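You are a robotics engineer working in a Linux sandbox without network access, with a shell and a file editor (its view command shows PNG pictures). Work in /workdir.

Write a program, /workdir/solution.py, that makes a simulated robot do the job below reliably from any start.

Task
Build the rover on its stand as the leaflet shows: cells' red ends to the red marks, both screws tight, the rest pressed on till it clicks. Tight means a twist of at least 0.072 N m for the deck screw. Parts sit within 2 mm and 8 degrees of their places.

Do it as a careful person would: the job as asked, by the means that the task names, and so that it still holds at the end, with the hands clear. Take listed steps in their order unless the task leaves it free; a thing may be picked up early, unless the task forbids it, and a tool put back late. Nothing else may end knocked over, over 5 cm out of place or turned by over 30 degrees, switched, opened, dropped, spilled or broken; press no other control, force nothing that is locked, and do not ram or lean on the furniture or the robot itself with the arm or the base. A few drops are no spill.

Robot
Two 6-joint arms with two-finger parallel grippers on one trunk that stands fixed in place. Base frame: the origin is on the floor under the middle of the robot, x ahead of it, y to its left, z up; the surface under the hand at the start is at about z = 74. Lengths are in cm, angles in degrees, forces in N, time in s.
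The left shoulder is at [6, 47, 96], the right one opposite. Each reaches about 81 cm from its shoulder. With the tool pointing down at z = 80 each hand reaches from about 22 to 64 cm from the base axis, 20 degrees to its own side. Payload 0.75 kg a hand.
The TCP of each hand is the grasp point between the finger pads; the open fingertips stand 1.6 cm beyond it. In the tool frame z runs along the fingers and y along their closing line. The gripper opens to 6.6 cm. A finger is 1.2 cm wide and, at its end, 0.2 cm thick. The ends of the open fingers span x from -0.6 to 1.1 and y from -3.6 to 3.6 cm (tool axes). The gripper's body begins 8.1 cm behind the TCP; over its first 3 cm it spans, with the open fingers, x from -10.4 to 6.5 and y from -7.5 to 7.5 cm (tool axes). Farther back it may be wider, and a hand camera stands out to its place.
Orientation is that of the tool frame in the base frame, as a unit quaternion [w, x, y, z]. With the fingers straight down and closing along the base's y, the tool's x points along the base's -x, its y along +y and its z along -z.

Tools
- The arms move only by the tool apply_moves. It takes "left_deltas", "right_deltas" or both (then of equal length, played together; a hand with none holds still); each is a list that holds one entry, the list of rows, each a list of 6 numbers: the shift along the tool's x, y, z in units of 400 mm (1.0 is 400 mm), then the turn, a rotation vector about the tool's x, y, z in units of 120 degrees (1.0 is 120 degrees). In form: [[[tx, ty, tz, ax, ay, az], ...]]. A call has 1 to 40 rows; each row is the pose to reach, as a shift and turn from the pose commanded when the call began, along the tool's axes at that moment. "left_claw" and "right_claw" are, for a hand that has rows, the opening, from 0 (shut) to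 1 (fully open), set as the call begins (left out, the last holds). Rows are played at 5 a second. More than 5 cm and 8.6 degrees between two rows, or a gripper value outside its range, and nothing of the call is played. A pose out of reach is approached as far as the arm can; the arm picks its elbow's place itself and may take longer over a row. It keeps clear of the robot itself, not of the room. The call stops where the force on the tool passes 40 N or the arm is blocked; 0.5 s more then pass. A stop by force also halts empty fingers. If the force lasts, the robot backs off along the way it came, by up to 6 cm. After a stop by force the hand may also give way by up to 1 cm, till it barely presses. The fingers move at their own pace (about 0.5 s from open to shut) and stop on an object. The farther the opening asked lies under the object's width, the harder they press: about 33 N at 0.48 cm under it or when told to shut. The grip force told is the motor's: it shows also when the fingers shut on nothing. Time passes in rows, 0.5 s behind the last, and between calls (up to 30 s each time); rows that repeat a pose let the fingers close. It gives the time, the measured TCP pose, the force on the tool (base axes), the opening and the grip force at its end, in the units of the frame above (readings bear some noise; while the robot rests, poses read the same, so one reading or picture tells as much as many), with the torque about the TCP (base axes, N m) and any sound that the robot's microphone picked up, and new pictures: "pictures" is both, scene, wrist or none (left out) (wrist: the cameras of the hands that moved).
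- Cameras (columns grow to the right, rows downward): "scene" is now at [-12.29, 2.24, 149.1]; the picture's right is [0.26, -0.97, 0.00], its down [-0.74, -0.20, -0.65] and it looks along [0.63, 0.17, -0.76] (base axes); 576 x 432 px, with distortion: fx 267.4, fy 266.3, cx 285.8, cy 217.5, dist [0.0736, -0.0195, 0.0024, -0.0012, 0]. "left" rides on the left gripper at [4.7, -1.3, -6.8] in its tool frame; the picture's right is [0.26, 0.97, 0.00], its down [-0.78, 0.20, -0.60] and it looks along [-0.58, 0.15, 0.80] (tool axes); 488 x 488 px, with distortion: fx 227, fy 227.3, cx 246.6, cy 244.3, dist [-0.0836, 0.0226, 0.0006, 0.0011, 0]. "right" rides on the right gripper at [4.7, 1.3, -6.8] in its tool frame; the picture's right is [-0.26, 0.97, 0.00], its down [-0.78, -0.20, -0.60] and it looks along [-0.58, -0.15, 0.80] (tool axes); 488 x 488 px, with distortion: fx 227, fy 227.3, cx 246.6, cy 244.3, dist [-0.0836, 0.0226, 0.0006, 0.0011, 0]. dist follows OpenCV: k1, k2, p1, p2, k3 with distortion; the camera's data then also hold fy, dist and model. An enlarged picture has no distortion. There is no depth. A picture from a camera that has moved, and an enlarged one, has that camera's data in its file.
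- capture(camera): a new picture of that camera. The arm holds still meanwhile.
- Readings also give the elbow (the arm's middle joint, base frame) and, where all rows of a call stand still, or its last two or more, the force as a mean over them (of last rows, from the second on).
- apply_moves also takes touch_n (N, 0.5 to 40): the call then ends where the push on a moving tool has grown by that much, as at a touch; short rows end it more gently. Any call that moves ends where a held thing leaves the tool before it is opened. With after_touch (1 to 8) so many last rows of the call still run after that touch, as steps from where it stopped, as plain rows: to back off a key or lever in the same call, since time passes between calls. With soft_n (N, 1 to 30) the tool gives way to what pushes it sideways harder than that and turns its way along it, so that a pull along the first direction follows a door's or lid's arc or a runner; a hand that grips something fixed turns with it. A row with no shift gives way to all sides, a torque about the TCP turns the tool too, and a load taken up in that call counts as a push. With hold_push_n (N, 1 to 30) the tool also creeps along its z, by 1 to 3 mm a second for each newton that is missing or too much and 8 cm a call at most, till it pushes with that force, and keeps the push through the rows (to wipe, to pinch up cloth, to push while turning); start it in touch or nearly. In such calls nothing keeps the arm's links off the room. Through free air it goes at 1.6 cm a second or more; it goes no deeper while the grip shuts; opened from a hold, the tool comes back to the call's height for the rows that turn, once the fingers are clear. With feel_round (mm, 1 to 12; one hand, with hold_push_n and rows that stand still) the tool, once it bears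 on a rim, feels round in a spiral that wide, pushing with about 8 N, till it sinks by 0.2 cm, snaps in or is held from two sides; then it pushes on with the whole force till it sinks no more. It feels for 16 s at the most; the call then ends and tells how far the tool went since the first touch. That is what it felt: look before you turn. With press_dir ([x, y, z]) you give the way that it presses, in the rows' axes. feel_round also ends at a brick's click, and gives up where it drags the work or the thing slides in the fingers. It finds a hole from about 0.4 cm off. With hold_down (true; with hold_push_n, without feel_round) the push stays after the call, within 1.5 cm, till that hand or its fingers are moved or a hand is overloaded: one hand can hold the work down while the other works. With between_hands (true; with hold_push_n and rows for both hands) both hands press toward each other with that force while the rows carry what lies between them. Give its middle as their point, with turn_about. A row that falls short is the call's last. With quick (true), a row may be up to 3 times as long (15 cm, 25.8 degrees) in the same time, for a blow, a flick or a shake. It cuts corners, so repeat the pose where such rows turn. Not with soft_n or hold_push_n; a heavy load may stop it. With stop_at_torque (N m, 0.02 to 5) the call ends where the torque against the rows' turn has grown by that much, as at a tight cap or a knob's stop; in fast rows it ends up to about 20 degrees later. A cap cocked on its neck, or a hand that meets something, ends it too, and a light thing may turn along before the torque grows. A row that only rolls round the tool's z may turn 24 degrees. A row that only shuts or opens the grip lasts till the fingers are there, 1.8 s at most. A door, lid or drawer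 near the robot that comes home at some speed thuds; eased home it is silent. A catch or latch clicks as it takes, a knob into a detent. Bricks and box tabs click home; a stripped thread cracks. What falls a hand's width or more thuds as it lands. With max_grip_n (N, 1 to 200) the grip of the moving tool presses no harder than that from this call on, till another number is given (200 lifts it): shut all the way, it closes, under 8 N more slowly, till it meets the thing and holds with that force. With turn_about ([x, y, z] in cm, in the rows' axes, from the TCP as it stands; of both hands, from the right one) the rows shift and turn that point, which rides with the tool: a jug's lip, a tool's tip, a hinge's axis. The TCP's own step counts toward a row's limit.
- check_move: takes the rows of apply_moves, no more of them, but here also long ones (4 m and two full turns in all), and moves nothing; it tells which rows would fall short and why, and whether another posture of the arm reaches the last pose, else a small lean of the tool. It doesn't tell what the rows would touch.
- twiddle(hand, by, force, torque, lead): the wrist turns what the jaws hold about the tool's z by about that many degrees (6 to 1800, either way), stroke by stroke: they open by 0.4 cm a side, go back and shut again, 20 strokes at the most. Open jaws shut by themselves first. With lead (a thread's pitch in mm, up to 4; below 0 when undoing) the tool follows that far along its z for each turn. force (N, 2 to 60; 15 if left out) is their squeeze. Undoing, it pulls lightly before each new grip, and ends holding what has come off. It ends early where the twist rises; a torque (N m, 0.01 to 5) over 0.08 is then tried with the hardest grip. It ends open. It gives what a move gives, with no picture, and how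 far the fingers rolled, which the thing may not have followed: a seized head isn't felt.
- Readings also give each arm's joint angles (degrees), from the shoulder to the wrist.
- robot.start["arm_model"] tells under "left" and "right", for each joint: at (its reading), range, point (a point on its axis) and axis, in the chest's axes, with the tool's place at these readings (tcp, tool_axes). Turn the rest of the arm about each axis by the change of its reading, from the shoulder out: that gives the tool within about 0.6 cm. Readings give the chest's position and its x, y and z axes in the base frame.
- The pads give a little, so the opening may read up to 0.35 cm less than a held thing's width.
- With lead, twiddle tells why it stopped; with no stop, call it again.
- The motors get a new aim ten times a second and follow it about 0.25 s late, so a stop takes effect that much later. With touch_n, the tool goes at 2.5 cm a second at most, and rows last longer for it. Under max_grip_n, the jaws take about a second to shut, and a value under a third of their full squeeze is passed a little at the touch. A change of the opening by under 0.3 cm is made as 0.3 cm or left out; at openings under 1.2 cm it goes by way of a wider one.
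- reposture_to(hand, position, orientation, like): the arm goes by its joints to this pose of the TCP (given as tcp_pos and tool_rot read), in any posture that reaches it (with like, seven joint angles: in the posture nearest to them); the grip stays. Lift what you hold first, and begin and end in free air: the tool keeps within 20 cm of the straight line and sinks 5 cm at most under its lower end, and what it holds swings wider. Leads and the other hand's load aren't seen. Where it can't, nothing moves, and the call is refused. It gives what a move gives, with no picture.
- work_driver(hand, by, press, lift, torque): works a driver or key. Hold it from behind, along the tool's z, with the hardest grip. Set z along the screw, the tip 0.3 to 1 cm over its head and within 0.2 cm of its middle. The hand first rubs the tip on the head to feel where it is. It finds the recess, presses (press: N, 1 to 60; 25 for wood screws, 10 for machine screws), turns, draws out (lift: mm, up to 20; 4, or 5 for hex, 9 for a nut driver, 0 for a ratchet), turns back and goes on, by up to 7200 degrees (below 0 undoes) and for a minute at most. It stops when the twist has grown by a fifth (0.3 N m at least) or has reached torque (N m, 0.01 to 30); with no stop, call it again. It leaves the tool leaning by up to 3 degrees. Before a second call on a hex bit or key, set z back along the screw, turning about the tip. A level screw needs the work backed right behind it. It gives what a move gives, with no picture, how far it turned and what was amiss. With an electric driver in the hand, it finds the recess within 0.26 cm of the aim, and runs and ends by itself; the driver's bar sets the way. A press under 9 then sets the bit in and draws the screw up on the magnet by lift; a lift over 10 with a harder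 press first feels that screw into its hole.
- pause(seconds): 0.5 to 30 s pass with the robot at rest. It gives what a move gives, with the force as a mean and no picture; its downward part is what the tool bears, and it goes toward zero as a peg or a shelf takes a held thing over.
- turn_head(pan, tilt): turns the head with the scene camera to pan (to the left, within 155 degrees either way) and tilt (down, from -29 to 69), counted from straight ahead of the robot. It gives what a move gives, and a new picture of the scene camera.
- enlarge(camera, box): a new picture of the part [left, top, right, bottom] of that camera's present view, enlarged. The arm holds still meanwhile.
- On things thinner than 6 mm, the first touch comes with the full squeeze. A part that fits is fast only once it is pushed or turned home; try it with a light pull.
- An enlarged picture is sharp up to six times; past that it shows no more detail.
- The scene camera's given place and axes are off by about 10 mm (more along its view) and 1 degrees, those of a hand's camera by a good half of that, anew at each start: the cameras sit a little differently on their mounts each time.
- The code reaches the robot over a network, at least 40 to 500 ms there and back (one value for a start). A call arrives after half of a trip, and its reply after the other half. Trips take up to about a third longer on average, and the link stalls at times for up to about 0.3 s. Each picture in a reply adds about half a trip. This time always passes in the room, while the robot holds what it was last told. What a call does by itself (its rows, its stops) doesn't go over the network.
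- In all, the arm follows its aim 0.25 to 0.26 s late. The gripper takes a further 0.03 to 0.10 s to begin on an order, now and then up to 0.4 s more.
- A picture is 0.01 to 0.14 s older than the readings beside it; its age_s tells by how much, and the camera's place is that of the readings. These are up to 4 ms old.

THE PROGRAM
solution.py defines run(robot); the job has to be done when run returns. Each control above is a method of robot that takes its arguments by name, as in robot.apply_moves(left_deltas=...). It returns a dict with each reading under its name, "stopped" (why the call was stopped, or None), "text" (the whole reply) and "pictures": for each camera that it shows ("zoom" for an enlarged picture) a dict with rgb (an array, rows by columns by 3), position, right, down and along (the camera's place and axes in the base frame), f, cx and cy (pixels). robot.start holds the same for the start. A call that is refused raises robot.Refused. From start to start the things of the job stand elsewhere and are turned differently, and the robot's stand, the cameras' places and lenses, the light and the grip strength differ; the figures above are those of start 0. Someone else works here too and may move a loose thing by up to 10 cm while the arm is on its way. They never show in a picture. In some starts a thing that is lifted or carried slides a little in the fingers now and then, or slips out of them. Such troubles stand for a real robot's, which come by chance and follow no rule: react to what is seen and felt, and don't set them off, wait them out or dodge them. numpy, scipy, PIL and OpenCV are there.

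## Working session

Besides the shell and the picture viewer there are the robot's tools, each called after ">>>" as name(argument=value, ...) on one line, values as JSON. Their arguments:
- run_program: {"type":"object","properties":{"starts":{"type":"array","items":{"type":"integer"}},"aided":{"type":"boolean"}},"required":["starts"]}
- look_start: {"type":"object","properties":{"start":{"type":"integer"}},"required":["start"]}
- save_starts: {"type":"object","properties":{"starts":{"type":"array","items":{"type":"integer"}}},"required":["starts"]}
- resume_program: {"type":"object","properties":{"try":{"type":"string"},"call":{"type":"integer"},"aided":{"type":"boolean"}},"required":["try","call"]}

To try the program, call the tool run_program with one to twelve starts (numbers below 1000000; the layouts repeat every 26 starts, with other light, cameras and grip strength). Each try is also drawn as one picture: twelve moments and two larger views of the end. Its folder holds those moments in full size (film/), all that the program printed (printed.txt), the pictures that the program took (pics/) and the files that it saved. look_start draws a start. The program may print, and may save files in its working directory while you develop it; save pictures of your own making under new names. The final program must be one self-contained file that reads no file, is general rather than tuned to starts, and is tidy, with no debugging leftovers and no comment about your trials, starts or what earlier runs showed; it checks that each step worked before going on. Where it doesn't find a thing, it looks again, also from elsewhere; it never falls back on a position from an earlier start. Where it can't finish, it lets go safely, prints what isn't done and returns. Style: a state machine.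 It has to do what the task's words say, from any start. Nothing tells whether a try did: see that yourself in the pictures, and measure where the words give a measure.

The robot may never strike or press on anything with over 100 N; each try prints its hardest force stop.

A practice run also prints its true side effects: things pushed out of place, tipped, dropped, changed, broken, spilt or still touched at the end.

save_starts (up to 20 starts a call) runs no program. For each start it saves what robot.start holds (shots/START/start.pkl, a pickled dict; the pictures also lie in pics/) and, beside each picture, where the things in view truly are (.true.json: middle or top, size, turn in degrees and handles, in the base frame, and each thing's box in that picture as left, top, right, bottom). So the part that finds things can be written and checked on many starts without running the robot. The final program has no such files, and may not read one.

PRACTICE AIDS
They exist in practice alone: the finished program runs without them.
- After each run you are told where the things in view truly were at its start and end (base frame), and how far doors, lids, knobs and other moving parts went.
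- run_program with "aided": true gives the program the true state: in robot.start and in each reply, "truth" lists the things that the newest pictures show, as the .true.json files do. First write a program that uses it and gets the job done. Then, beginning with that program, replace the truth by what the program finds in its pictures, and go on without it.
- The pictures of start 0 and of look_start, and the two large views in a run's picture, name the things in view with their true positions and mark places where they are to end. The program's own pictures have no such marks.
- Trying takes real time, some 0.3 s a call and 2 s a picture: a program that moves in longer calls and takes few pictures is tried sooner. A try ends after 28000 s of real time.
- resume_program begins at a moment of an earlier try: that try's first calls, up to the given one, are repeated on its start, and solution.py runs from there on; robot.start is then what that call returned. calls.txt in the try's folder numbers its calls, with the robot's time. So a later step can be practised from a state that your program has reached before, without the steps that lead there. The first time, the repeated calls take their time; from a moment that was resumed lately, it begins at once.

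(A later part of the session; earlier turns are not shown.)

```bash
cd /workdir; cat src/f_bench.py
```

```text
# ---------------------------------------------------------------- the bench

class Thing:
    def __init__(self, kind, t, shape=None, margin=0.0):
        self.kind, self.pose, self.shape, self.margin = kind, t, shape or SHAPES[kind], margin
        self.inspected, self.perched, self.vetted, self.driven, self.shifts = False, False, False, False, 0

    @property
    def centre(self):
        return apply(self.pose, self.shape.centre)

    @property
    def points(self):
        return apply(self.pose, self.shape.hull)


class Spheres:
    """A shape that is made of spheres, to keep clear of."""

    def __init__(self, centres, radii):
        self.centres, self.radii = centres, radii
        self.points = np.vstack([centres - radii[:, None], centres + radii[:, None]])

    def distance(self, points):
        return (cdist(points, self.centres) - self.radii).min(1)


def obstacles(arm, joints, opening=None):
    """An arm and its load at some joints, as things for the other arm to keep clear of."""
    centres, radii = arm.spheres(joints, opening, False)
    load = [Thing(arm.load.kind, arm.tips(joints) @ arm.held(), margin=0.5)] if arm.load else []
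    return [Thing("arm", np.eye(4), Spheres(centres, radii + 0.7))] + load


def drawn(things):
    return [(thing.shape, thing.pose) for thing in things]


def gaps(things, centres, radii=0.0, most=3.0):
    """How far spheres (..., 3) are from the nearest of the things."""
    flat, radii = centres.reshape(-1, 3), np.broadcast_to(radii, centres.shape[:-1]).ravel()
    out = np.full(len(flat), most)
    for thing in things:
        points = apply(thing.pose, thing.shape.points)
        near = np.arange(len(flat))
        for axis, low, high in zip(range(3), points.min(0), points.max(0)):
            near = near[abs(flat[near, axis] - (low + high) / 2) - thing.margin < (high - low) / 2 + radii[near] + out[near]]
        if len(near):
            distances = thing.shape.distance(apply(inv(thing.pose), flat[near]))
            out[near] = np.minimum(out[near], distances - radii[near] - thing.margin)
    return out.reshape(centres.shape[:-1])


def sweep(arm, start, goal):
    """The joints on a way between two postures: straight for the tool if the arm can do that."""
    joints = np.linspace(start, goal, int(abs(goal - start) @ [0.6, 0.6, 0.4, 0.25, 0.25, 0.15]) + 3)
    tools = forward(arm.hand, joints)
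    tools[:, :3, 3] = np.linspace(tools[0, :3, 3], tools[-1, :3, 3], len(tools))
    straight = inverse(arm.hand, tools)
    least = min(0, joint_margin(start), joint_margin(goal)) - 0.01
    feasible = joint_margin(straight).min() > least and abs(np.diff(straight, axis=0)).max() < 6
    return straight if feasible and not overtaxes(arm, straight) else joints


def overtaxes(arm, path):
    """Whether a path asks an overloaded shoulder to rise."""
    return np.minimum(np.diff(path[:, 1]), 0) @ arm.overloaded(path[:-1]) < -0.3


def reliefs(joints):
    """Postures near one that overloads the shoulder: the elbow raises the hand, and the wrist swings it in."""
    return [(*joints[:2], joints[2] - rise, roll, pitch, joints[5] + joints[3] - roll) for rise in (3, 6, 10)
            for roll, pitch in [joints[3:5], *itertools.product((-90, 90), (45, 65, 85, 105))]]


GRIP_DOUBTS, WATCH_DOUBTS, SLID_DOUBTS = np.array([(0.15, 0.04, 0.15, 1.5, 4, 1.5), (0.25, 0.1, 0.25, 2, 6, 2),
                                                   (0.6, 0.04, 0.6, 3, 18, 3)])
ASKEW = 1.5  # degrees


class Bench:
    """What is known about the things on the bench, and how the arms get round them."""

    def __init__(self, robot):
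        self.robot, self.scene, self.eye = robot, Camera(robot, "scene"), None
        self.arms = [Arm(robot, hand) for hand in HANDS]
        self.arms[1].partner, self.arms[0].partner = self.arms
        self.fixtures = self.body()
        self.loose, self.fitted, self.built, self.outline, self.holder, self.driver = [], [], None, None, None, None
        self.random, self.calibrated, self.askew, self.driver_home = np.random.default_rng(0), False, None, None

    @property
    def rover(self):
        return self.fitted[0].pose

    def body(self):
        """The robot's own trunk, where the arms' bases have turned out to be."""
        bases = [arm.base(arm.state) for arm in self.arms]
        return [Thing("platform", shift(*np.mean([base[:3, 3] for base in bases], 0)), margin=3.2)] + [
            Thing("turret", base @ shift(*SHOULDER[hand]), margin=2.2) for base, hand in zip(bases, HANDS)]

    def hiding(self, arm):
        """What of the arms may hide things from a hand's camera."""
        return arm.hiding() + ([] if arm.partner.parked else arm.partner.hiding())

    def things(self, without=()):
        return [thing for thing in self.fixtures + self.fitted + self.loose if thing not in without]

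    def lumps(self):
        return [thing for thing in self.fixtures if thing.kind == "lump"]

    def add_lump(self, over, x, y):
        """Notes a low thing on the table, which stretches so far to the sides under a pose."""
        place = shift(*over[:2, 3], TABLE_TOP) @ spin(0, 0, rotvec(over)[2])
        self.fixtures.append(Thing("lump", place, Shape(box((-x, x), (-y, y), (0, 1.2), "wood")), -0.2))

    def inside(self, places):
        """How far places lie within the part of the table on which the job is laid out."""
        return -(places[..., :2] @ self.outline[:, :2].T + self.outline[:, 2]).max(-1)

    @staticmethod
    def allowed(places):
        return (places[:, 0] > 17) & (places[:, 0] < 80) & (abs(places[:, 1]) < 70)

    def overview(self):
        """One large view of the bench, put together from enlarged pictures of the scene camera."""
        focal, centre, image = 1200.0, np.array([1020.0, 620.0]), np.zeros((1000, 2040, 3), np.float32)

        def spread_out(picture, slopes):
            source = np.float32(slopes * picture["f"] + [picture["cx"] - 0.5, picture["cy"] - 0.5])
            return cv2.remap(picture["rgb"], source, None, cv2.INTER_CUBIC, borderMode=cv2.BORDER_REPLICATE)

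        whole = self.scene.enlarged((np.array([(0, 0), (2040, 1000)]) - centre) / focal)
        for left, top in itertools.product(range(0, 2040, 510), range(0, 1000, 334)):
            tile = image[top:top + 334, left:left + 510]
            slopes = (np.dstack(np.meshgrid(*map(np.arange, tile.shape[1::-1]))) + [left, top] - centre) / focal
            picture = self.scene.enlarged(np.array([slopes[y, x] - 0.02 * np.array([2 * x + 1, 2 * y + 1])
                                                    for x in (0, -1) for y in (0, -1)]))
            tile[:] = spread_out(picture, slopes)
            tile *= np.median((spread_out(whole, slopes[::4, ::4]).sum(2) + 1.0) / (tile[::4, ::4].sum(2) + 1))
        view = View(image, focal, centre, camera_pose(picture) if self.eye is None else self.eye)
        (left, top), (right, bottom) = view.pixels([(62, 30, TABLE_TOP), (32, -15, TABLE_TOP)]).astype(int)
        middle = image[top:bottom, left:right]
        self.scene.tint = table_tint(middle)
        view.image = image * np.float32(balanced(middle, self.scene.tint).mean((0, 1)) / middle.mean((0, 1)))
        return view

    def best_of(self, view, kind, guess_lists, reach, spread, least):
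        fits = [locate(view, SHAPES[kind], guesses, reach, spread, drawn(self.things())) for guesses in guess_lists]
        best = max(filter(None, fits), key=lambda fit: fit.score, default=None)
        if not best or best.score < least:
            raise Trouble(f"the {kind} is not in sight")
        return best.pose

    def find_station(self, view):
        """Finds the chassis, levels the view by it, and finds the things that stay where they are."""
        del self.fixtures[3:], self.fitted[:]
        height = TABLE_TOP + PLATE_HEIGHT
        places = seeds(view, "teal", 9, height, drawn(self.things()), self.allowed, 4)
        seen = self.best_of(view, "chassis", [
            [shift(*place + (view.eye[:3, 3] - place) * nearer) @ spin(0, 0, yaw) for yaw in range(-110, -69, 5)
             for nearer in (-0.03, 0, 0.03)] for place in places], 5, (3, 3, 3, 1, 1, 3), 0.6)
        place = view.ground(view.pixels(seen[None, :3, 3]), height)[0]
        rover = shift(*place) @ spin(0, 0, rotvec(seen)[2])
        self.eye = view.eye = rover @ inv(seen) @ view.eye
        self.add_to_rover(Thing("chassis", rover))
        self.fixtures.append(Thing("stand", rover))
        self.fixtures.append(Thing("leaflet", self.best_of(view, "leaflet", [
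            [rover @ shift(x, y, -PLATE_HEIGHT) @ spin(0, 0, yaw) for yaw in range(-28, 29, 4)]
            for x in (-9, 0, 9) for y in (19, 28)], 7, (3, 3, 0.3, 0.5, 0.5, 3), 0.1)))
        places = seeds(view, "red", 7, TABLE_TOP + 18, drawn(self.things()), lambda p: p[:, 0] < 80, 3)
        holder = self.best_of(view, "driver in holder", [yawed("holder", [np.eye(4)], place, 8) for place in places],
                              4, (3, 3, 0.3, 0.5, 0.5, 10), 0.5)
        self.holder, self.driver = Thing("holder", holder), Thing("driver", holder @ IN_HOLDER)
        self.fixtures += [self.holder, self.driver]

    def candidates(self, view, kind, count, rests, least, hiding=()):
        """Up to so many parts of a kind that a view shows and that are not known yet, the likeliest first."""
        small = kind == "screw"
        solid_things = [thing for thing in self.things() if thing.kind != "lump" or small]
        fits, found = [], []

        def allowed(places):
            return self.allowed(places) & (gaps(solid_things, places) > (0.9 if small else -9))

        for fit in search(view, kind, rests, drawn(self.things()) + list(hiding), allowed, count + 14):
            part = Thing(kind, laid(kind, fit.pose))
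            seen = view.pixels(apply(fit.pose, part.shape.centre[None]))
            part.pose[:3, 3] += view.ground(seen, part.centre[2])[0] - part.centre
            if fit.score > least and gaps(solid_things, part.points).min() > (0.5 if small else -0.5):
                fits.append((fit.score, part))
                found = []
                for score, other in sorted(fits, key=lambda pair: -pair[0]):
                    if all(norm(other.centre - rival.centre) > 1 for _, rival in found):
                        found.append((score, other))
                if not small and sum(score > 0.8 for score, _ in found) >= count:
                    break
        return [part for _, part in found[:count]]

    def perched_candidates(self, view, kind, hiding):
        """Parts of a kind that a view shows lying anyhow, on the table or on other things, the likeliest first."""
        shape, things, eye = SHAPES[kind], self.things(), view.eye[:3, 3]
        others, found, leaflet = drawn(things) + hiding, [], [thing for thing in things if thing.kind == "leaflet"]
        flat = np.array(yawed(kind, RESTS[kind], (0, 0), 5))[:, :3, :3]
        tipped = Rotation.from_rotvec(self.random.normal(0, 0.25, (400, 3))).as_matrix() @ self.random.choice(flat, 400)
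        turns = np.vstack([tipped, Rotation.random(300, self.random).as_matrix()])
        outlines = (shape.hull - shape.centre) @ np.swapaxes(turns, 1, 2)
        for place in seeds(view, LOOKS[kind][0], patch_size(shape), TABLE_TOP, others, self.allowed, 3, True):
            centres = place + np.arange(0, 14, 0.3)[:, None] * unit(eye - place)
            points = centres[:, None, None] + outlines[:, ::2]
            sunk = np.minimum(gaps(things, points, most=0.1), points[..., 2] - TABLE_TOP).min(2) < -0.15
            lowest = np.minimum(len(centres) - sunk[::-1].argmax(0), len(centres) - 1) * sunk.any(0)
            guesses = [pose(rot, centres[k] - rot @ shape.centre) for rot, k in zip(turns, lowest)]
            fit = locate(view, shape, guesses, 0.3 + 0.6 * shape.radius, (2, 2, 1, 15, 15, 15), others, 12)
            if (fit and fit.score > 0.5 and fit.share > 0.3 and gaps(leaflet, apply(fit.pose, shape.centre)) > 1.5
                    and not explained(view, shape, fit.pose, others)):
                found.append((fit.score, Thing(kind, fit.pose)))
                found[-1][1].perched = True
        return [part for _, part in sorted(found, key=lambda pair: -pair[0])]

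    def missing(self, kind):
        return KIT[kind] - sum(thing.kind == kind for thing in self.things() + [arm.load for arm in self.arms if arm.load])

    def survey(self, view):
        """Finds the loose parts afresh."""
        self.loose = []
        self.fixtures = [thing for thing in self.fixtures if thing.kind != "lump"]
        for rests, least in ((USUAL_RESTS, 0.6), (RESTS, 0.52)):
            for kind in KIT:
                if kind == "bumper" and rests is USUAL_RESTS:
                    self.fixtures += [Thing("lump", np.eye(4), shape, -0.2)
                                      for shape in lumps(view, drawn(self.things()), self.allowed)]
                if self.missing(kind) > 0:
                    self.loose += self.candidates(view, kind, self.missing(kind), rests[kind], least)
        for part in self.loose:
            if part.kind == "deck" and part.centre[2] > TABLE_TOP + 1.3:  # it hides the rest on which it lies
                self.add_lump(part.pose, 1.9, 5.5)
        if self.outline is None:
            edges = table_edges(view, self.rover[:3, 3], np.array([thing.centre for thing in self.loose + self.fixtures[3:7]]))
            self.outline = np.vstack([ConvexHull(np.vstack([thing.points[:, :2] for thing in self.things()[3:]])).equations,
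                                      edges + 4.5 * EZ])

    def room(self, arm, joints, opening=None, without=()):
        """The least distance of an arm, at joints (..., 6), from the table, the things and the other arm."""
        other, (centres, radii) = arm.partner, arm.spheres(joints, opening)
        things = self.things(without) + ([] if other.parked else obstacles(other, other.joints))
        return np.minimum(gaps(things, centres, radii, 4.0), centres[..., 2] - radii - TABLE_TOP).min(-1)

    def route(self, arm, goal, opening=None):
        """Paths that lead an arm to a posture, clear of everything; a load is kept low and over the table."""
        if joint_margin(goal) < -2:
            raise Trouble(f"the {arm.hand} arm can't reach")
        ends = np.array([arm.joints, goal])
        end_room, end_places = self.room(arm, ends, opening), arm.tips(ends)[:, :3, 3]

        def spare(joints, wanted):
            away = np.linalg.norm(arm.tips(joints)[:, None, :3, 3] - end_places, axis=2)
            near_ends = (end_room - 0.15 + away * np.maximum(0.15, 0.035 * away)).min(1)
            return self.room(arm, joints, opening) - np.minimum(wanted, near_ends)

        lifted = [arm.solve(shift(0, 0, up) @ tips) for tips in arm.tips(ends) for up in (2, 5, 10)]
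        leaning = [q - (0, lean, 0, 0, 0, 0) for q in np.linspace(*ends, 5) for lean in (3, 7, 13, 21, 32)]
        stray = ends[0] + self.random.random((60, 6)) * (goal - ends[0]) + self.random.normal(
            (0, -12, 0, 0, 0, 0), (10, 12, 15, 25, 20, 25), (60, 6))
        ways = np.vstack([lifted, leaning, stray, *map(reliefs, ends[arm.overloaded(ends)])])
        ways = ways[joint_margin(ways) > 2]
        for wanted in (3.0, 2.0, 1.0, 0.3):
            nodes = np.vstack([ends, ways[spare(ways, wanted) > 0]])
            places = arm.tips(nodes)[:, :3, 3]
            costs = np.linalg.norm(places[:, None] - places, axis=2) + 0.1 * abs(nodes[:, None] - nodes).sum(2) + 2
            if arm.load:
                costs[:, 2:] += np.maximum(places[2:, 2] - end_places[:, 2].max(), 0) + 20 * (self.inside(places[2:]) < 0)
            queue, reached = [(0.0, 0.0, [0])], {}
            for _ in range(400):
                while queue and queue[0][2][-1] in reached:
                    heapq.heappop(queue)
                if not queue:
                    break
                _, spent, trail = heapq.heappop(queue)
                last = trail[-1]
                path = sweep(arm, nodes[trail[-2]], nodes[last]) if last else None
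                if last and ((wanted > 0.3 and overtaxes(arm, path)) or spare(path, wanted).min() < 0):
                    continue
                reached[last] = path
                if last == 1:
                    return [reached[k] for k in trail[1:]]
                for k in set(range(len(nodes))) - set(reached):
                    heapq.heappush(queue, (spent + costs[last, k] + costs[k, 1], spent + costs[last, k], trail + [k]))
        raise Trouble(f"there is no free way for the {arm.hand} arm")

    def go(self, arm, joints, opening=None):
        widest = arm.opening if opening is None else max(opening, arm.opening)
        paths = self.route(arm, joints, widest)
        arm.parked = False
        arm.follow(paths, opening=opening, room=lambda path: self.room(arm, path, widest))

    def park(self, arm):
        """Takes an arm out of the way and out of the scene camera's sight."""
        rest = inverse(arm.hand, shift(32, SHOULDER[arm.hand][1] * 50 / 47, 112) @ spin(0, 180, 0))
        if not arm.parked and self.fitted:
            self.go(arm, rest)
        elif not arm.parked:
            arm.follow([sweep(arm, arm.joints, rest)])
        if not arm.in_step:
            arm.renew_aim()
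        arm.parked = True

    def viewpoints(self, arm, point, distances, tilts=(0, 20, 40, 55)):
        """Free postures in which the fingers point at a place from some way off."""
        turns = [spin(0, 0, way) @ spin(0, 180 - tilt, 0) @ spin(0, 0, roll) for tilt in tilts
                 for way in range(0, 360 if tilt else 1, 30) for roll in range(0, 360, 30)]
        joints = arm.solve(np.array([shift(*point) @ t @ shift(0, 0, -d) for t in turns for d in distances]))
        joints = joints[(joint_margin(joints) > 8) & (joints[:, 2] > 30)]
        return joints[self.room(arm, joints) > 2.5]

    def go_and_face(self, arm, point, distances, like=None):
        """Brings a hand's camera to bear on a point, in a posture like a given one."""
        joints = self.viewpoints(arm, point, distances)
        if not len(joints):
            raise Trouble(f"the {arm.hand} arm can't get a view")
        like = arm.joints if like is None else like
        self.go(arm, joints[(np.linalg.norm(joints - like, axis=1) + 100 * arm.tips(joints)[:, 2, 2]).argmin()])

    def see_fingers(self, arm):
        """Learns how a hand's camera sits from where it shows the fingertips."""
        (shape, tips), eye = arm.fingers()[0], arm.eye()

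        def predict(state):
            return eye @ inv(arm.lens(state))

        view = arm.camera.look(eye, apply(tips, shape.points), 0.8)
        fit = locate(view, shape, [tips], 1.0, arm.spread(predict, shape.centre) + np.diag([0.01] * 3 + [0.1] * 3),
                     arm.fingers()[1:])
        if fit and fit.score > 0.6:
            arm.learn(predict, fit.pose, fit.information, shape.centre, (0.03, 0.5))

    def see(self, arm, shape, predict, points, hiding, least, view=None, vet=None):
        """Finds a shape whose pose depends on what is known of an arm, and learns from it. Gives the fit, or None."""
        expected, size = predict(arm.state), 0.8 if shape is SHAPES["bit"] else shape.radius
        spread = 2 * arm.spread(predict, shape.centre) + np.diag([0.03] * 3 + [0.3] * 3)
        reach = min(2 * np.sqrt(np.trace(spread[:3, :3])), 5)
        view = view or arm.camera.look(arm.eye(), points, min(reach, 3))
        fit = None
        for count, tries in ((6, 3), (24, 8)):
            steps = [np.zeros(6), *self.random.multivariate_normal(np.zeros(6), spread, count)]
            found = locate(view, shape, [nudged(expected, apply(expected, shape.centre), step) for step in steps],
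                           reach, spread, hiding, tries, True)
            fit = max(filter(None, (fit, found)), key=lambda some: some.score, default=None)
            if fit and fit.score > (0.68 if shape is self.built else 0.78):
                break
        if vet:
            vet(view, fit)
        if fit and shape is self.built and path_lengths(np.array([expected, fit.pose]), 0.22, 0.8)[0] < 1:
            least -= 0.14 if fit.share > 0.3 else 0.08
        if not fit or fit.score < least:
            return None
        sight = np.r_[apply(fit.pose, shape.centre) - view.eye[:3, 3], 0, 0, 0] * 0.025 / size
        noise = np.linalg.inv(fit.information + 1e-4 * np.eye(6)) + np.outer(sight, sight)
        arm.learn(predict, fit.pose, np.linalg.inv(noise), shape.centre, (0.012, 0.08 + 2.5 / size ** 2))
        return fit

    def see_rover(self, arm, view=None):
        """Learns where an arm is from a view of the rover, unless that turns out to sit askew."""
        eye, rover, hiding = arm.eye(), self.rover, self.hiding(arm) + drawn(self.loose)

        def vet(view, fit):
            if not self.calibrated or (fit and fit.score > 0.56 and angle_between(fit.pose[:3, 2], EZ) < ASKEW):
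                return
            for reach, yaws in ((0.8, [0]), (2.4, (0, -5, 5, -10, 10))):
                guesses = [rover @ spin(x, y, z) for z, x, y in itertools.product(yaws, (0, -3, 3), (0, -3, 3))]
                fit = locate(view, self.built, guesses, reach, (0.4 * reach,) * 2 + (0.4, 4, 4, 2 * reach), hiding, 6, True)
                if fit and fit.score > 0.6 and fit.share > 0.2:
                    if angle_between(fit.pose[:3, 2], EZ) > ASKEW:
                        self.askew = fit.pose
                        raise Trouble("the rover sits askew on its stand")
                    return arm.shaken(rover[:3, 3], 3 * reach)

        return self.see(arm, self.built, lambda state: eye @ inv(arm.eye(state)) @ rover, apply(rover, self.built.hull),
                        hiding, 0.56, view, vet)

    def see_load(self, arm, doubts):
        """Learns how the load sits in the fingers."""
        eye, shape = arm.eye(), arm.load.shape
        arm.carry(arm.load, arm.held(), doubts)
        return self.see(arm, shape, lambda state: eye @ inv(arm.lens(state)) @ arm.held(state),
                        apply(arm.tips() @ arm.held(), shape.hull), arm.fingers() + drawn(self.things()),
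                        0.6 if arm.load.kind == "screw" else 0.42)

    def see_bit(self, arm):
        """Learns where the tip of the driver is in the fingers."""
        eye, driver = arm.eye(), arm.tips() @ arm.held()
        return self.see(arm, SHAPES["bit"], lambda state: eye @ inv(arm.lens(state)) @ arm.held(state),
                        apply(driver, SHAPES["bit"].hull), arm.fingers() + [(SHAPES["handle"], driver)], 0.7)

    def watch_load(self, arm, view):
        """Learns where the load is, or the tip of the driver, from a view of the other hand's camera."""
        shape, least, hiding = arm.load.shape, 0.6, arm.fingers() + arm.partner.fingers() + drawn(self.things())
        if arm.load is self.driver:
            shape, least, hiding = SHAPES["bit"], 0.72, hiding + [(SHAPES["handle"], arm.tips() @ arm.held())]
        return self.see(arm, shape, lambda state: arm.tips(None, state) @ arm.held(state), None, hiding, least, view)

    def see_part(self, arm, part, reach):
        """Finds a loose part anew within a reach of where it was; a wide reach allows for any turn. True if it is there."""
        eye, shape, kind = arm.eye(), part.shape, part.kind
        view = arm.camera.look(eye, part.points, reach + 0.4)
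        propped = kind in PROPPED or (kind == "cell" and gaps(self.lumps(), part.points).min() < 0.2)
        guesses, toppled, slope = [part.pose], [], 10 if part.perched else 6 if propped else 1.5
        if reach > 1 and not part.perched:
            for t in yawed(kind, RESTS[kind], part.centre, 10 if shape.radius > 4 else 15):
                (guesses if angle_between(t[2, :3], laid(kind, part.pose)[2, :3]) < 5 else toppled).append(t)
        others, spread = arm.hiding() + drawn(self.things([part])), (reach, reach, 0.3 + 0.4 * part.perched, slope, slope, 10)
        fit, rival = (some and locate(view, shape, some, reach, spread, others, 6) for some in (guesses, toppled))
        fit = rival if rival and (not fit or rival.score > fit.score + 0.05) else fit
        if not fit or fit.score < (0.55 if kind == "screw" else 0.48) or fit.share < 0.25 or (
                part.perched and explained(view, shape, fit.pose, others)):
            return False
        mirror = fit.pose @ spin(0, 180, 0)
        if kind == "motor" and abs(mirror[2, 2]) > 0.7 and shaft_sign(view, mirror) > shaft_sign(view, fit.pose) + 1:
            fit.pose = mirror
            if reach <= 1:
                part.pose, part.inspected = mirror, False
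                return False
        seen, rest = inv(eye) @ fit.pose, laid(kind, fit.pose)
        part.perched &= path_lengths(np.array([rest, fit.pose]), 0.4, 8)[0] > 1
        if part.perched or propped:
            part.pose = untwisted(kind, fit.pose, part.pose)
        else:
            doubt = np.diag(np.square([30, 30, 1.0 if kind == "screw" else 0.08, 1.5, 1.5, 90]))
            doubt += np.linalg.inv(fit.information + 1e-4 * np.eye(6))
            arm.learn(lambda state: eye @ inv(arm.eye(state)) @ rest, fit.pose, np.linalg.inv(doubt), shape.centre)
            part.pose = laid(kind, arm.eye() @ seen)
            ray = apply(arm.eye() @ seen, shape.centre) - arm.eye()[:3, 3]
            part.pose[:3, 3] += arm.eye()[:3, 3] + ray * (part.centre[2] - arm.eye()[2, 3]) / ray[2] - part.centre
        part.inspected = True
        return True

    def add_to_rover(self, part):
        self.fitted.append(part)
        self.built = Shape([piece for thing in self.fitted if thing.kind != "screw"
                            for piece in moved(inv(self.rover) @ thing.pose, SOLIDS[thing.kind])])
```

```bash
cd /workdir; sed -n 1,420p src/h_job.py
```

```text
# ---------------------------------------------------------------- the job

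MEDIUM, CREEP = (1.2, 4.0), (0.3, 2.0)
PUSHES, MOST_FORCE = (8, 13, 16, 20, 24, 27), 35  # N
DRIVING_PUSHES = (4, 8, 12, 12, 12, 12, 15, 15, 15)
STIRS = (0.07, 0.13, 0.19)  # cm
PATIENCE = 10  # failures in a row


class Search:
    """Where, across its way, a fit may really be; every try that catches makes its surroundings less likely."""

    PLACES = np.array(list(itertools.product(np.linspace(-0.4, 0.4, 41), repeat=2)))

    def __init__(self, way, scale=1.0):
        self.across, self.scale = normals(way), scale
        self.chances = (1 + (self.PLACES ** 2).sum(1) / 0.16 ** 2) ** -2

    def best(self):
        return self.scale * self.PLACES[ndimage.gaussian_filter(self.chances.reshape(41, 41), 3).argmax()] @ self.across

    def missed(self, offset):
        self.chances *= 1 - 0.6 * np.exp(-((self.PLACES - self.across @ offset / self.scale) ** 2).sum(1) / 0.16 ** 2)


class Job:
    """A state machine: each state is a method that does one step, checks it, and gives the next state."""

    def __init__(self, robot):
        self.robot, self.bench, self.todo = robot, Bench(robot), list(SEATS)
        self.arm, self.plan, self.failures, self.shunned = self.bench.arms[0], None, 0, []
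        self.last_seen, self.sought, self.undone, self.grip_width = {}, [], [], 0
        self.slack_screws, self.mirages, self.placed = [], [], None
        self.watches, self.rounds, self.retries, self.hidden = 0, 0, 0, None

    def run(self, state=None):
        state = state or self.survey
        while state:
            try:
                state = state()
            except (Trouble, self.robot.Refused, ValueError, IndexError) as trouble:
                print(f"{state.__name__}: {trouble}")
                self.failures += 1
                state = self.recover if self.failures < PATIENCE + 3 else self.abandon if self.failures < PATIENCE + 5 else None
        self.undone += ["a screw is not tight"] * len(self.slack_screws)
        if self.bench.driver and self.bench.driver.perched:
            self.undone.append("the driver is not back in its holder")
        for line in self.undone + [f"the {seat.kind} is not fitted" for seat in self.todo]:
            print("Not done:", line)

    def use(self, arm):
        """Makes an arm the one at work; the other is parked."""
        self.bench.park(arm.partner)
        self.arm = arm
        return arm

    def face(self, point, distances):
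        """Brings the nearer hand's camera to bear on a point. Gives the arm, or None if neither can do that."""
        bench = self.bench
        for arm in sorted(bench.arms, key=lambda arm: norm(SHOULDER[arm.hand] - point) + 15 * arm.parked):
            if len(bench.viewpoints(arm, point, distances)):
                bench.go_and_face(self.use(arm), point, distances)
                return arm
        return None

    def lose(self, part):
        self.last_seen[part.kind] = part.centre
        self.bench.loose = [other for other in self.bench.loose if other is not part]

    def survey(self):
        bench = self.bench
        for arm in bench.arms:
            bench.park(arm)
        self.robot.turn_head(pan=0, tilt=52)
        view = bench.overview()
        bench.find_station(view)
        bench.survey(view)
        return self.calibrate

    def calibrate(self):
        """Each arm learns its errors from views of its fingers and of the chassis, then checks the parts on its side."""
        bench = self.bench
        for arm in bench.arms:
            self.use(arm)
            for opening in (FULL_OPENING, 3.5, 2.0):
                arm.set_opening(opening)
                bench.see_fingers(arm)
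            arm.set_opening(FULL_OPENING)
            middle = bench.rover[:3, 3]
            bench.go_and_face(arm, middle, (14, 18))
            postures, visited = bench.viewpoints(arm, middle, (9, 13)), []
            for _ in range(10):
                if bench.see_rover(arm):
                    visited.append(arm.joints)
                if len(visited) == 6:
                    break
                apart = np.linalg.norm(postures[:, None] - np.array(visited + [arm.joints]), axis=2).min(1)
                best = (np.minimum(apart, 80) - 0.2 * np.linalg.norm(postures - arm.joints, axis=1)).argmax()
                bench.go(arm, postures[best])
                postures = np.delete(postures, best, 0)
            if len(visited) < 3:
                raise Trouble(f"the {arm.hand} hand's camera does not show the chassis")
            self.inspect([part for part in bench.loose if (part.centre[1] > 0) == (arm.hand == "left")], arm)
        bench.fixtures[:3], bench.calibrated = bench.body(), True
        return self.choose

    def inspect(self, parts, arm=None):
        """Takes a close look at parts, and strikes off those that aren't there."""
        bench, distances = self.bench, (10, 14, 18)
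        while parts := [part for part in parts if not part.inspected and part in bench.loose]:
            part = min(parts, key=lambda part: norm(part.centre - self.arm.tips()[:3, 3]))
            if arm and len(bench.viewpoints(arm, part.centre, distances)):
                bench.go_and_face(arm, part.centre, distances)
            elif arm or not self.face(part.centre, distances):
                self.lose(part)
                continue
            for other in parts:
                x, y, z = apply(inv(self.arm.eye()), other.centre)
                if other is part or (np.hypot(x, y) < 0.7 * z and z < 24):
                    bench.see_part(self.arm, other, 2.5)
            if not part.inspected:
                self.lose(part)

    def later_obstacles(self, part):
        """What will be on the bench when a part's turn comes."""
        bench, kinds = self.bench, [seat.kind for seat in self.todo]
        earlier = self.todo[:kinds.index(part.kind) + kinds.count(part.kind) - 1]
        gone = [other for other in bench.loose if other.kind in kinds[:kinds.index(part.kind)]]
        return bench.things(gone) + [Thing(seat.kind, bench.rover @ seat.pose) for seat in earlier]

    def choose(self):
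        """Decides what comes next: to find a missing part, to shift one that will be hard to get at, or to fit one."""
        self.rounds += 1
        hopeless = self.failures >= PATIENCE or self.rounds > 4 * PATIENCE
        if self.arm.load is self.bench.driver:
            if hopeless or self.retries < 0:
                return self.return_driver
            return self.lay_driver if self.hidden else self.drive if self.slack_screws else self.return_driver
        if hopeless or not self.todo:
            return self.take_driver if self.bench.driver.perched and not hopeless else self.finish
        if self.placed:
            return self.check
        bench, seat = self.bench, self.todo[0]
        if self.slack_screws and seat.kind != "screw" and self.failures < PATIENCE - 2:
            return self.take_driver
        self.inspect(bench.loose)
        for kind in (other.kind for other in self.todo):
            if bench.missing(kind) > 0 and (kind == seat.kind or kind not in self.sought):
                self.sought.append(kind)
                return self.hunt
        for part in bench.loose:
            if not part.vetted and part.shifts < 2 and part.kind in (other.kind for other in self.todo):
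                cost = pick_cost(bench, part, self.later_obstacles(part))
                if cost > AWKWARD:
                    self.plan = shift_plan(bench, part)
                    if self.plan.cost + 2 < cost:
                        return self.pick
                part.vetted = True
        parts = [part for part in bench.loose if part.kind == seat.kind]
        parts = [part for part in parts if part.perched] or parts
        self.plan = best_plan(bench, parts, seat, self.shunned)
        if (self.plan.cost == np.inf or self.failures > 3) and hidden_by_driver(bench, parts[0]):
            self.hidden, parts[0].vetted = parts[0], False
            return self.take_driver
        if self.plan.cost == np.inf:
            self.mirages += [parts[0].centre] * (self.failures % 3 > 0)
            self.lose(parts[0])
            raise Trouble(f"there is no way to bring the {seat.kind} to its place")
        return self.pick

    def hunt(self):
        """Looks for a missing part: where it was last, then from the head, then all over the table with the hands."""
        bench, kind = self.bench, self.sought[-1]

        def confirmed(candidates):
            for part in candidates:
                known = self.mirages + [other.centre for other in bench.loose if other.kind == kind]
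                if any(norm(part.centre - place) < 1.5 for place in known):
                    continue
                bench.loose.append(part)
                self.inspect([part])
                if part in bench.loose:
                    return True
            return False

        def scan(place):
            arm = self.face(place, (14, 18))
            if not arm:
                return False
            view = arm.camera.look(arm.eye(), place[None], 11)
            return (confirmed(bench.candidates(view, kind, 2, RESTS[kind], 0.55, arm.fingers()))
                    or confirmed(bench.perched_candidates(view, kind, arm.fingers())))

        def from_the_head():
            for arm in bench.arms:
                bench.park(arm)
            return confirmed(bench.candidates(bench.overview(), kind, 3, RESTS[kind], 0.5))

        last = self.last_seen.get(kind, apply(bench.rover, 10 * EY)) * [1, 1, 0] + (TABLE_TOP + 2) * EZ
        grid = np.array(list(itertools.product(range(26, 72, 14), range(-63, 64, 14), [TABLE_TOP + 1])), float)
        grid = sorted(grid[bench.inside(grid) > -8], key=lambda place: norm(place - last))
        if scan(last) or from_the_head() or any(map(scan, grid)):
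            self.sought = [other for other in self.sought if other != kind]
        elif kind == self.todo[0].kind:
            self.mirages = []
            raise Trouble(f"the {kind} is nowhere to be seen")
        return self.choose

    def touch_table(self, tips, part):
        """Lowers the fingertips from near a pose onto the table, and learns their height from that.

        With that height changes the place at which the line of sight to a part meets the table."""
        arm, sight = self.arm, part.centre - self.arm.eye()[:3, 3]
        down = shift(0, 0, -over_table(tips, arm.opening)) @ tips
        arm.slide(shift(0, 0, -0.15) @ down, CREEP, free=False)
        arm.push(down, 0 * EZ, -3 * EZ, np.zeros(3), 2)
        note('  touch', over_table(arm.tips(), arm.opening).round(2))
        before = arm.tips()
        arm.touches(lambda state: arm.tips(None, state), np.zeros(3), -EZ, over_table(before, arm.opening))
        change = (arm.tips() - before)[:3, 3]
        part.pose = shift(*change - sight * change[2] / min(sight[2], -0.2 * norm(sight))) @ part.pose

    def pick(self):
        bench, plan, arm, part = self.bench, self.plan, self.use(self.plan.arm), self.plan.part
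        tips = part.pose @ plan.pick
        self.shunned.append(plan.grasp)
        bench.go(arm, arm.solve(backed(tips, way_in(tips))), plan.opening)
        part.inspected = False
        for share in (0.35, 0):
            if not bench.see_part(arm, part, 0.8) and not part.inspected:
                raise Trouble(f"the {part.kind} is not where it was")
            tips = part.pose @ plan.pick
            arm.slide(backed(tips, share * way_in(tips)), MEDIUM if share else SLOW)
        if norm((tips - arm.tips())[:3, 3]) > 0.9:
            raise Trouble(f"the hand can't get at the {part.kind}")
        arm.settle(tips, (0.1, 1))
        slippery = part.kind == "screw" or (part.kind in ROUND and not plan.width)
        for _ in range(3 if slippery and over_table(tips, arm.opening) < 0.4 else 0):
            self.touch_table(tips, part)
            bench.see_part(arm, part, 0.5)
            tips = part.pose @ plan.pick
            note('  off', (tips - arm.tips())[:3, 3])
            if abs((tips - arm.tips())[:2, 3] @ unit(tips[:2, 0])) < 0.15:
                break
            arm.slide(shift(0, 0, 0.4) @ arm.tips())
            arm.settle(shift(0, 0, 0.15) @ tips)
        part.inspected = False
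        arm.grip(firmly=bool(plan.width))
        if part.perched and arm.opening < 0.1:
            self.mirages.append(part.centre)
            self.lose(part)
        if not (-0.4 < arm.opening - plan.width < 0.15 if plan.width else arm.opening > 0.15):
            raise Trouble(f"the grip on the {part.kind} is {arm.opening} cm wide, which doesn't fit")
        self.shunned.pop()
        arm.carry(part, shift(*(inv(arm.tips()) @ tips)[:3, 3] * [1, 0, 1]) @ inv(plan.grasp))
        self.grip_width, self.retries = arm.opening, 1
        bench.loose.remove(part)
        arm.slide(shift(0, 0, 2.5) @ arm.tips(), (0.8, 3))
        return self.carry if plan.width else self.set_down

    def sees_load(self):
        """Finds how the part sits in the fingers, where it may have slid. False if that doesn't show."""
        return any(self.bench.see_load(self.arm, doubts) for doubts in (GRIP_DOUBTS, SLID_DOUBTS))

    def see_load(self):
        if not self.sees_load():
            raise Trouble(f"the {self.arm.load.kind} can't be made out in the fingers")

    def carry(self):
        """Brings the part over its goal; if the way it is held doesn't allow for that goal, another is planned."""
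        bench, arm, seat = self.bench, self.arm, self.todo[0]

        def lead_in():
            return bench.rover[:3, :3] @ seat.way * (seat.stroke + 1.5) if self.plan.direct else -2.5 * EZ

        self.sees_load()
        self.watches = 0
        for _ in range(3):
            tips = self.plan.goal @ inv(arm.held())
            if hand_costs(arm, tips, arm.opening + RELEASE_SLACK, bench.things(), lead_in(), HELD_GIVE, RELEASE_SLACK) == np.inf:
                self.shunned.append(self.plan.grasp)
                self.plan = best_plan(bench, [arm.load], seat, self.shunned)
                if self.plan.cost == np.inf:
                    raise Trouble(f"the {seat.kind}, as it is held, can't be brought anywhere")
            if not self.plan.direct:
                return self.set_down
            before = arm.held()
            bench.go(arm, arm.solve(backed(self.plan.goal @ inv(before), lead_in())))
            if not self.sees_load():
                return self.watch
            if path_lengths(np.array([before, arm.held()]), 0.3, 4)[0] < 1:
                return self.insert
        raise Trouble(f"the {seat.kind} does not stay put in the fingers")

    def release(self, slack):
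        """Opens the fingers a little and draws the hand back."""
        arm = self.arm
        arm.relax()
        if arm.shut and arm.opening > 0.2:
            arm.set_opening(arm.opening + slack + 0.1)
        arm.carry(None)
        tips = arm.tips()
        arm.slide(backed(tips, way_in(tips)), MEDIUM)

    def set_down(self):
        """Puts the part down on the table."""
        bench, arm, part, plan = self.bench, self.arm, self.arm.load, self.plan
        bench.go(arm, arm.solve(shift(0, 0, 2.5) @ plan.goal @ inv(arm.held())))
        if plan.width:
            self.sees_load()
        arm.slide(shift(0, 0, -0.05) @ plan.goal @ inv(arm.held()), free=False)
        note('  down', (arm.tips() @ arm.held() - plan.goal)[2, 3].round(2))
        if (arm.tips() @ arm.held() - plan.goal)[2, 3] > 0.6 and self.failures < PATIENCE // 2:
            bench.add_lump(shift(*apply(plan.goal, part.shape.centre)), 3, 3)
            self.retries = 0
            raise Trouble(f"something lies where the {part.kind} was to be put")
        part.pose = laid(part.kind, arm.tips() @ arm.held())
        part.perched, part.vetted, part.shifts = False, bool(plan.width), part.shifts + (not plan.width)
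        bench.loose.append(part)
        self.release(PICK_SLACK)
        bench.see_part(arm, part, 1.5)
        return self.choose

    def look_at_rover(self, arm, points):
        """Finds the rover anew, which may have slid on its stand, in a close view of some points. Gives the view."""
        bench, view = self.bench, arm.camera.look(arm.eye(), points, 2.5)
        arm.shaken(bench.rover[:3, 3])
        if not bench.see_rover(arm, view) and not bench.see_rover(arm):
            raise Trouble("the rover can't be made out")
        view.eye = arm.eye()
        return view

    def land(self, arm, tips, way):
        """Sets shut fingertips on the rover, from a little way off."""
        self.look_at_rover(arm, apply(self.bench.rover, self.bench.built.hull))
        arm.settle(backed(tips, 0.8 * way), (0.1, 1))
        arm.slide(tips, CREEP, free=False)

    def steady(self, tips, place, force):
        """Has the other hand hold the rover down, which would tip on its stand when pressed at a place. True if it does."""
        bench, arm, helper = self.bench, self.arm, self.arm.partner
        hold, firmness = holding_pose(bench, arm, [arm.tips(), tips], arm.opening + RELEASE_SLACK, place, force)
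        note('  hold', round(firmness), firmness and apply(inv(bench.rover), hold[:3, 3]), firmness and round(angle_between(hold[:3, 2], -EZ)))
        if hold is None or self.failures >= 6:
            return False
        bench.go(helper, helper.solve(backed(hold, -2 * EZ)), 0)
        self.land(helper, hold, -EZ)
        helper.bear_down(hold, firmness)
        return True

    def lift_off(self):
        """Lifts the hand that held the rover down."""
        helper = self.arm.partner
        if not helper.parked and self.bench.room(helper, helper.joints) < 1:
            helper.relax()
            helper.slide(shift(0, 0, 2) @ helper.tips(), MEDIUM)

    def ease_off(self):
        self.lift_off()
        self.bench.park(self.arm.partner)

    def press(self, seat, tips, point, play=np.inf):
        """Pushes harder and harder on a point of the fingertips' frame, and rocks the part, till there is a sound.

        The push leans against any drift to the side. False if a light one leaves the point short by more than some play."""
        arm, rover = self.arm, self.bench.rover[:3, :3]
        way, pivot, start = rover @ seat.way, apply(tips, point), apply(arm.tips(), point)
        force = PUSHES[0] * rover @ seat.thrust
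        arm.push(tips, 0 * force, force, point)
        report(self, PUSHES[0])
        if "snap" not in arm.heard and (pivot - apply(arm.tips(), point)) @ way > play:
            return False
        felt = 0
        for size in PUSHES[1:]:
            size = size if felt < MOST_FORCE - 5 else force @ way
            for rock in [0 * EZ] + (seat.rocks(size) + [0 * EZ] if size > PUSHES[1] else []):
                drift, felt = apply(arm.tips(), point) - start, max(felt, norm(arm.force))
                if "snap" in arm.heard or "pop" in arm.heard or norm(drift) > 0.7 or felt > MOST_FORCE:
                    return True
                before, force = force, size * rover @ seat.thrust - np.clip(20 * (drift - way * (drift @ way)), -4, 4)
                arm.push(nudged(tips, pivot, np.r_[0, 0, 0, rover @ rock]), before, force, point, 2 if rock.any() else 4)
                if "snap" in arm.heard or not rock.any(): report(self, size)
            felt = max(felt, norm(arm.force))
        return True

    def lower(self, goal, way, stroke, look, search, tries):
        """Lowers the load along a way into a fit. Where it catches, stirs it round; then lifts it, looks and tries again.

        Yields the pose meant for the fingertips whenever the load seems to have gone in."""
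        arm, kind = self.arm, self.arm.load.kind
        middle = arm.load.shape.bounds.mean((0, 1)) * (kind != "driver")

        def tips(short):
            return shift(*aside - way * short) @ goal @ inv(arm.held())

        def carried(state):
            return arm.tips(None, state) @ arm.held(state)

        def offset():
            return apply(carried(arm.state), middle) - apply(goal, middle)

        def gap():
            return -offset() @ way * ("snap" not in arm.heard)

        def advance(short):
            arm.slide(tips(short), CREEP, free=False)
            if not short and kind not in ("screw", "cell"):
                arm.push(tips(0), way * 0, way * 3, apply(arm.held(), middle), 2)
            for _ in range(2):
                if kind == "cell" and abs((offset() - aside) @ goal[:3, 0]) > 0.06:
                    arm.slide(tips(short), CREEP, free=False)
            report(self, round(short, 2), goal)

        stages = [(stroke - past, stroke - past + lag) for past, lag in ((0.45, 0.25), (1.2, 0.5)) if stroke > past + 0.1]
        stages.append((0, max(0.25, 0.12 * stroke)))
        for _ in range(tries):
            aside, stirs = search.best(), [] if kind in ("screw", "driver") else list(STIRS)
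            search.missed(aside)
```

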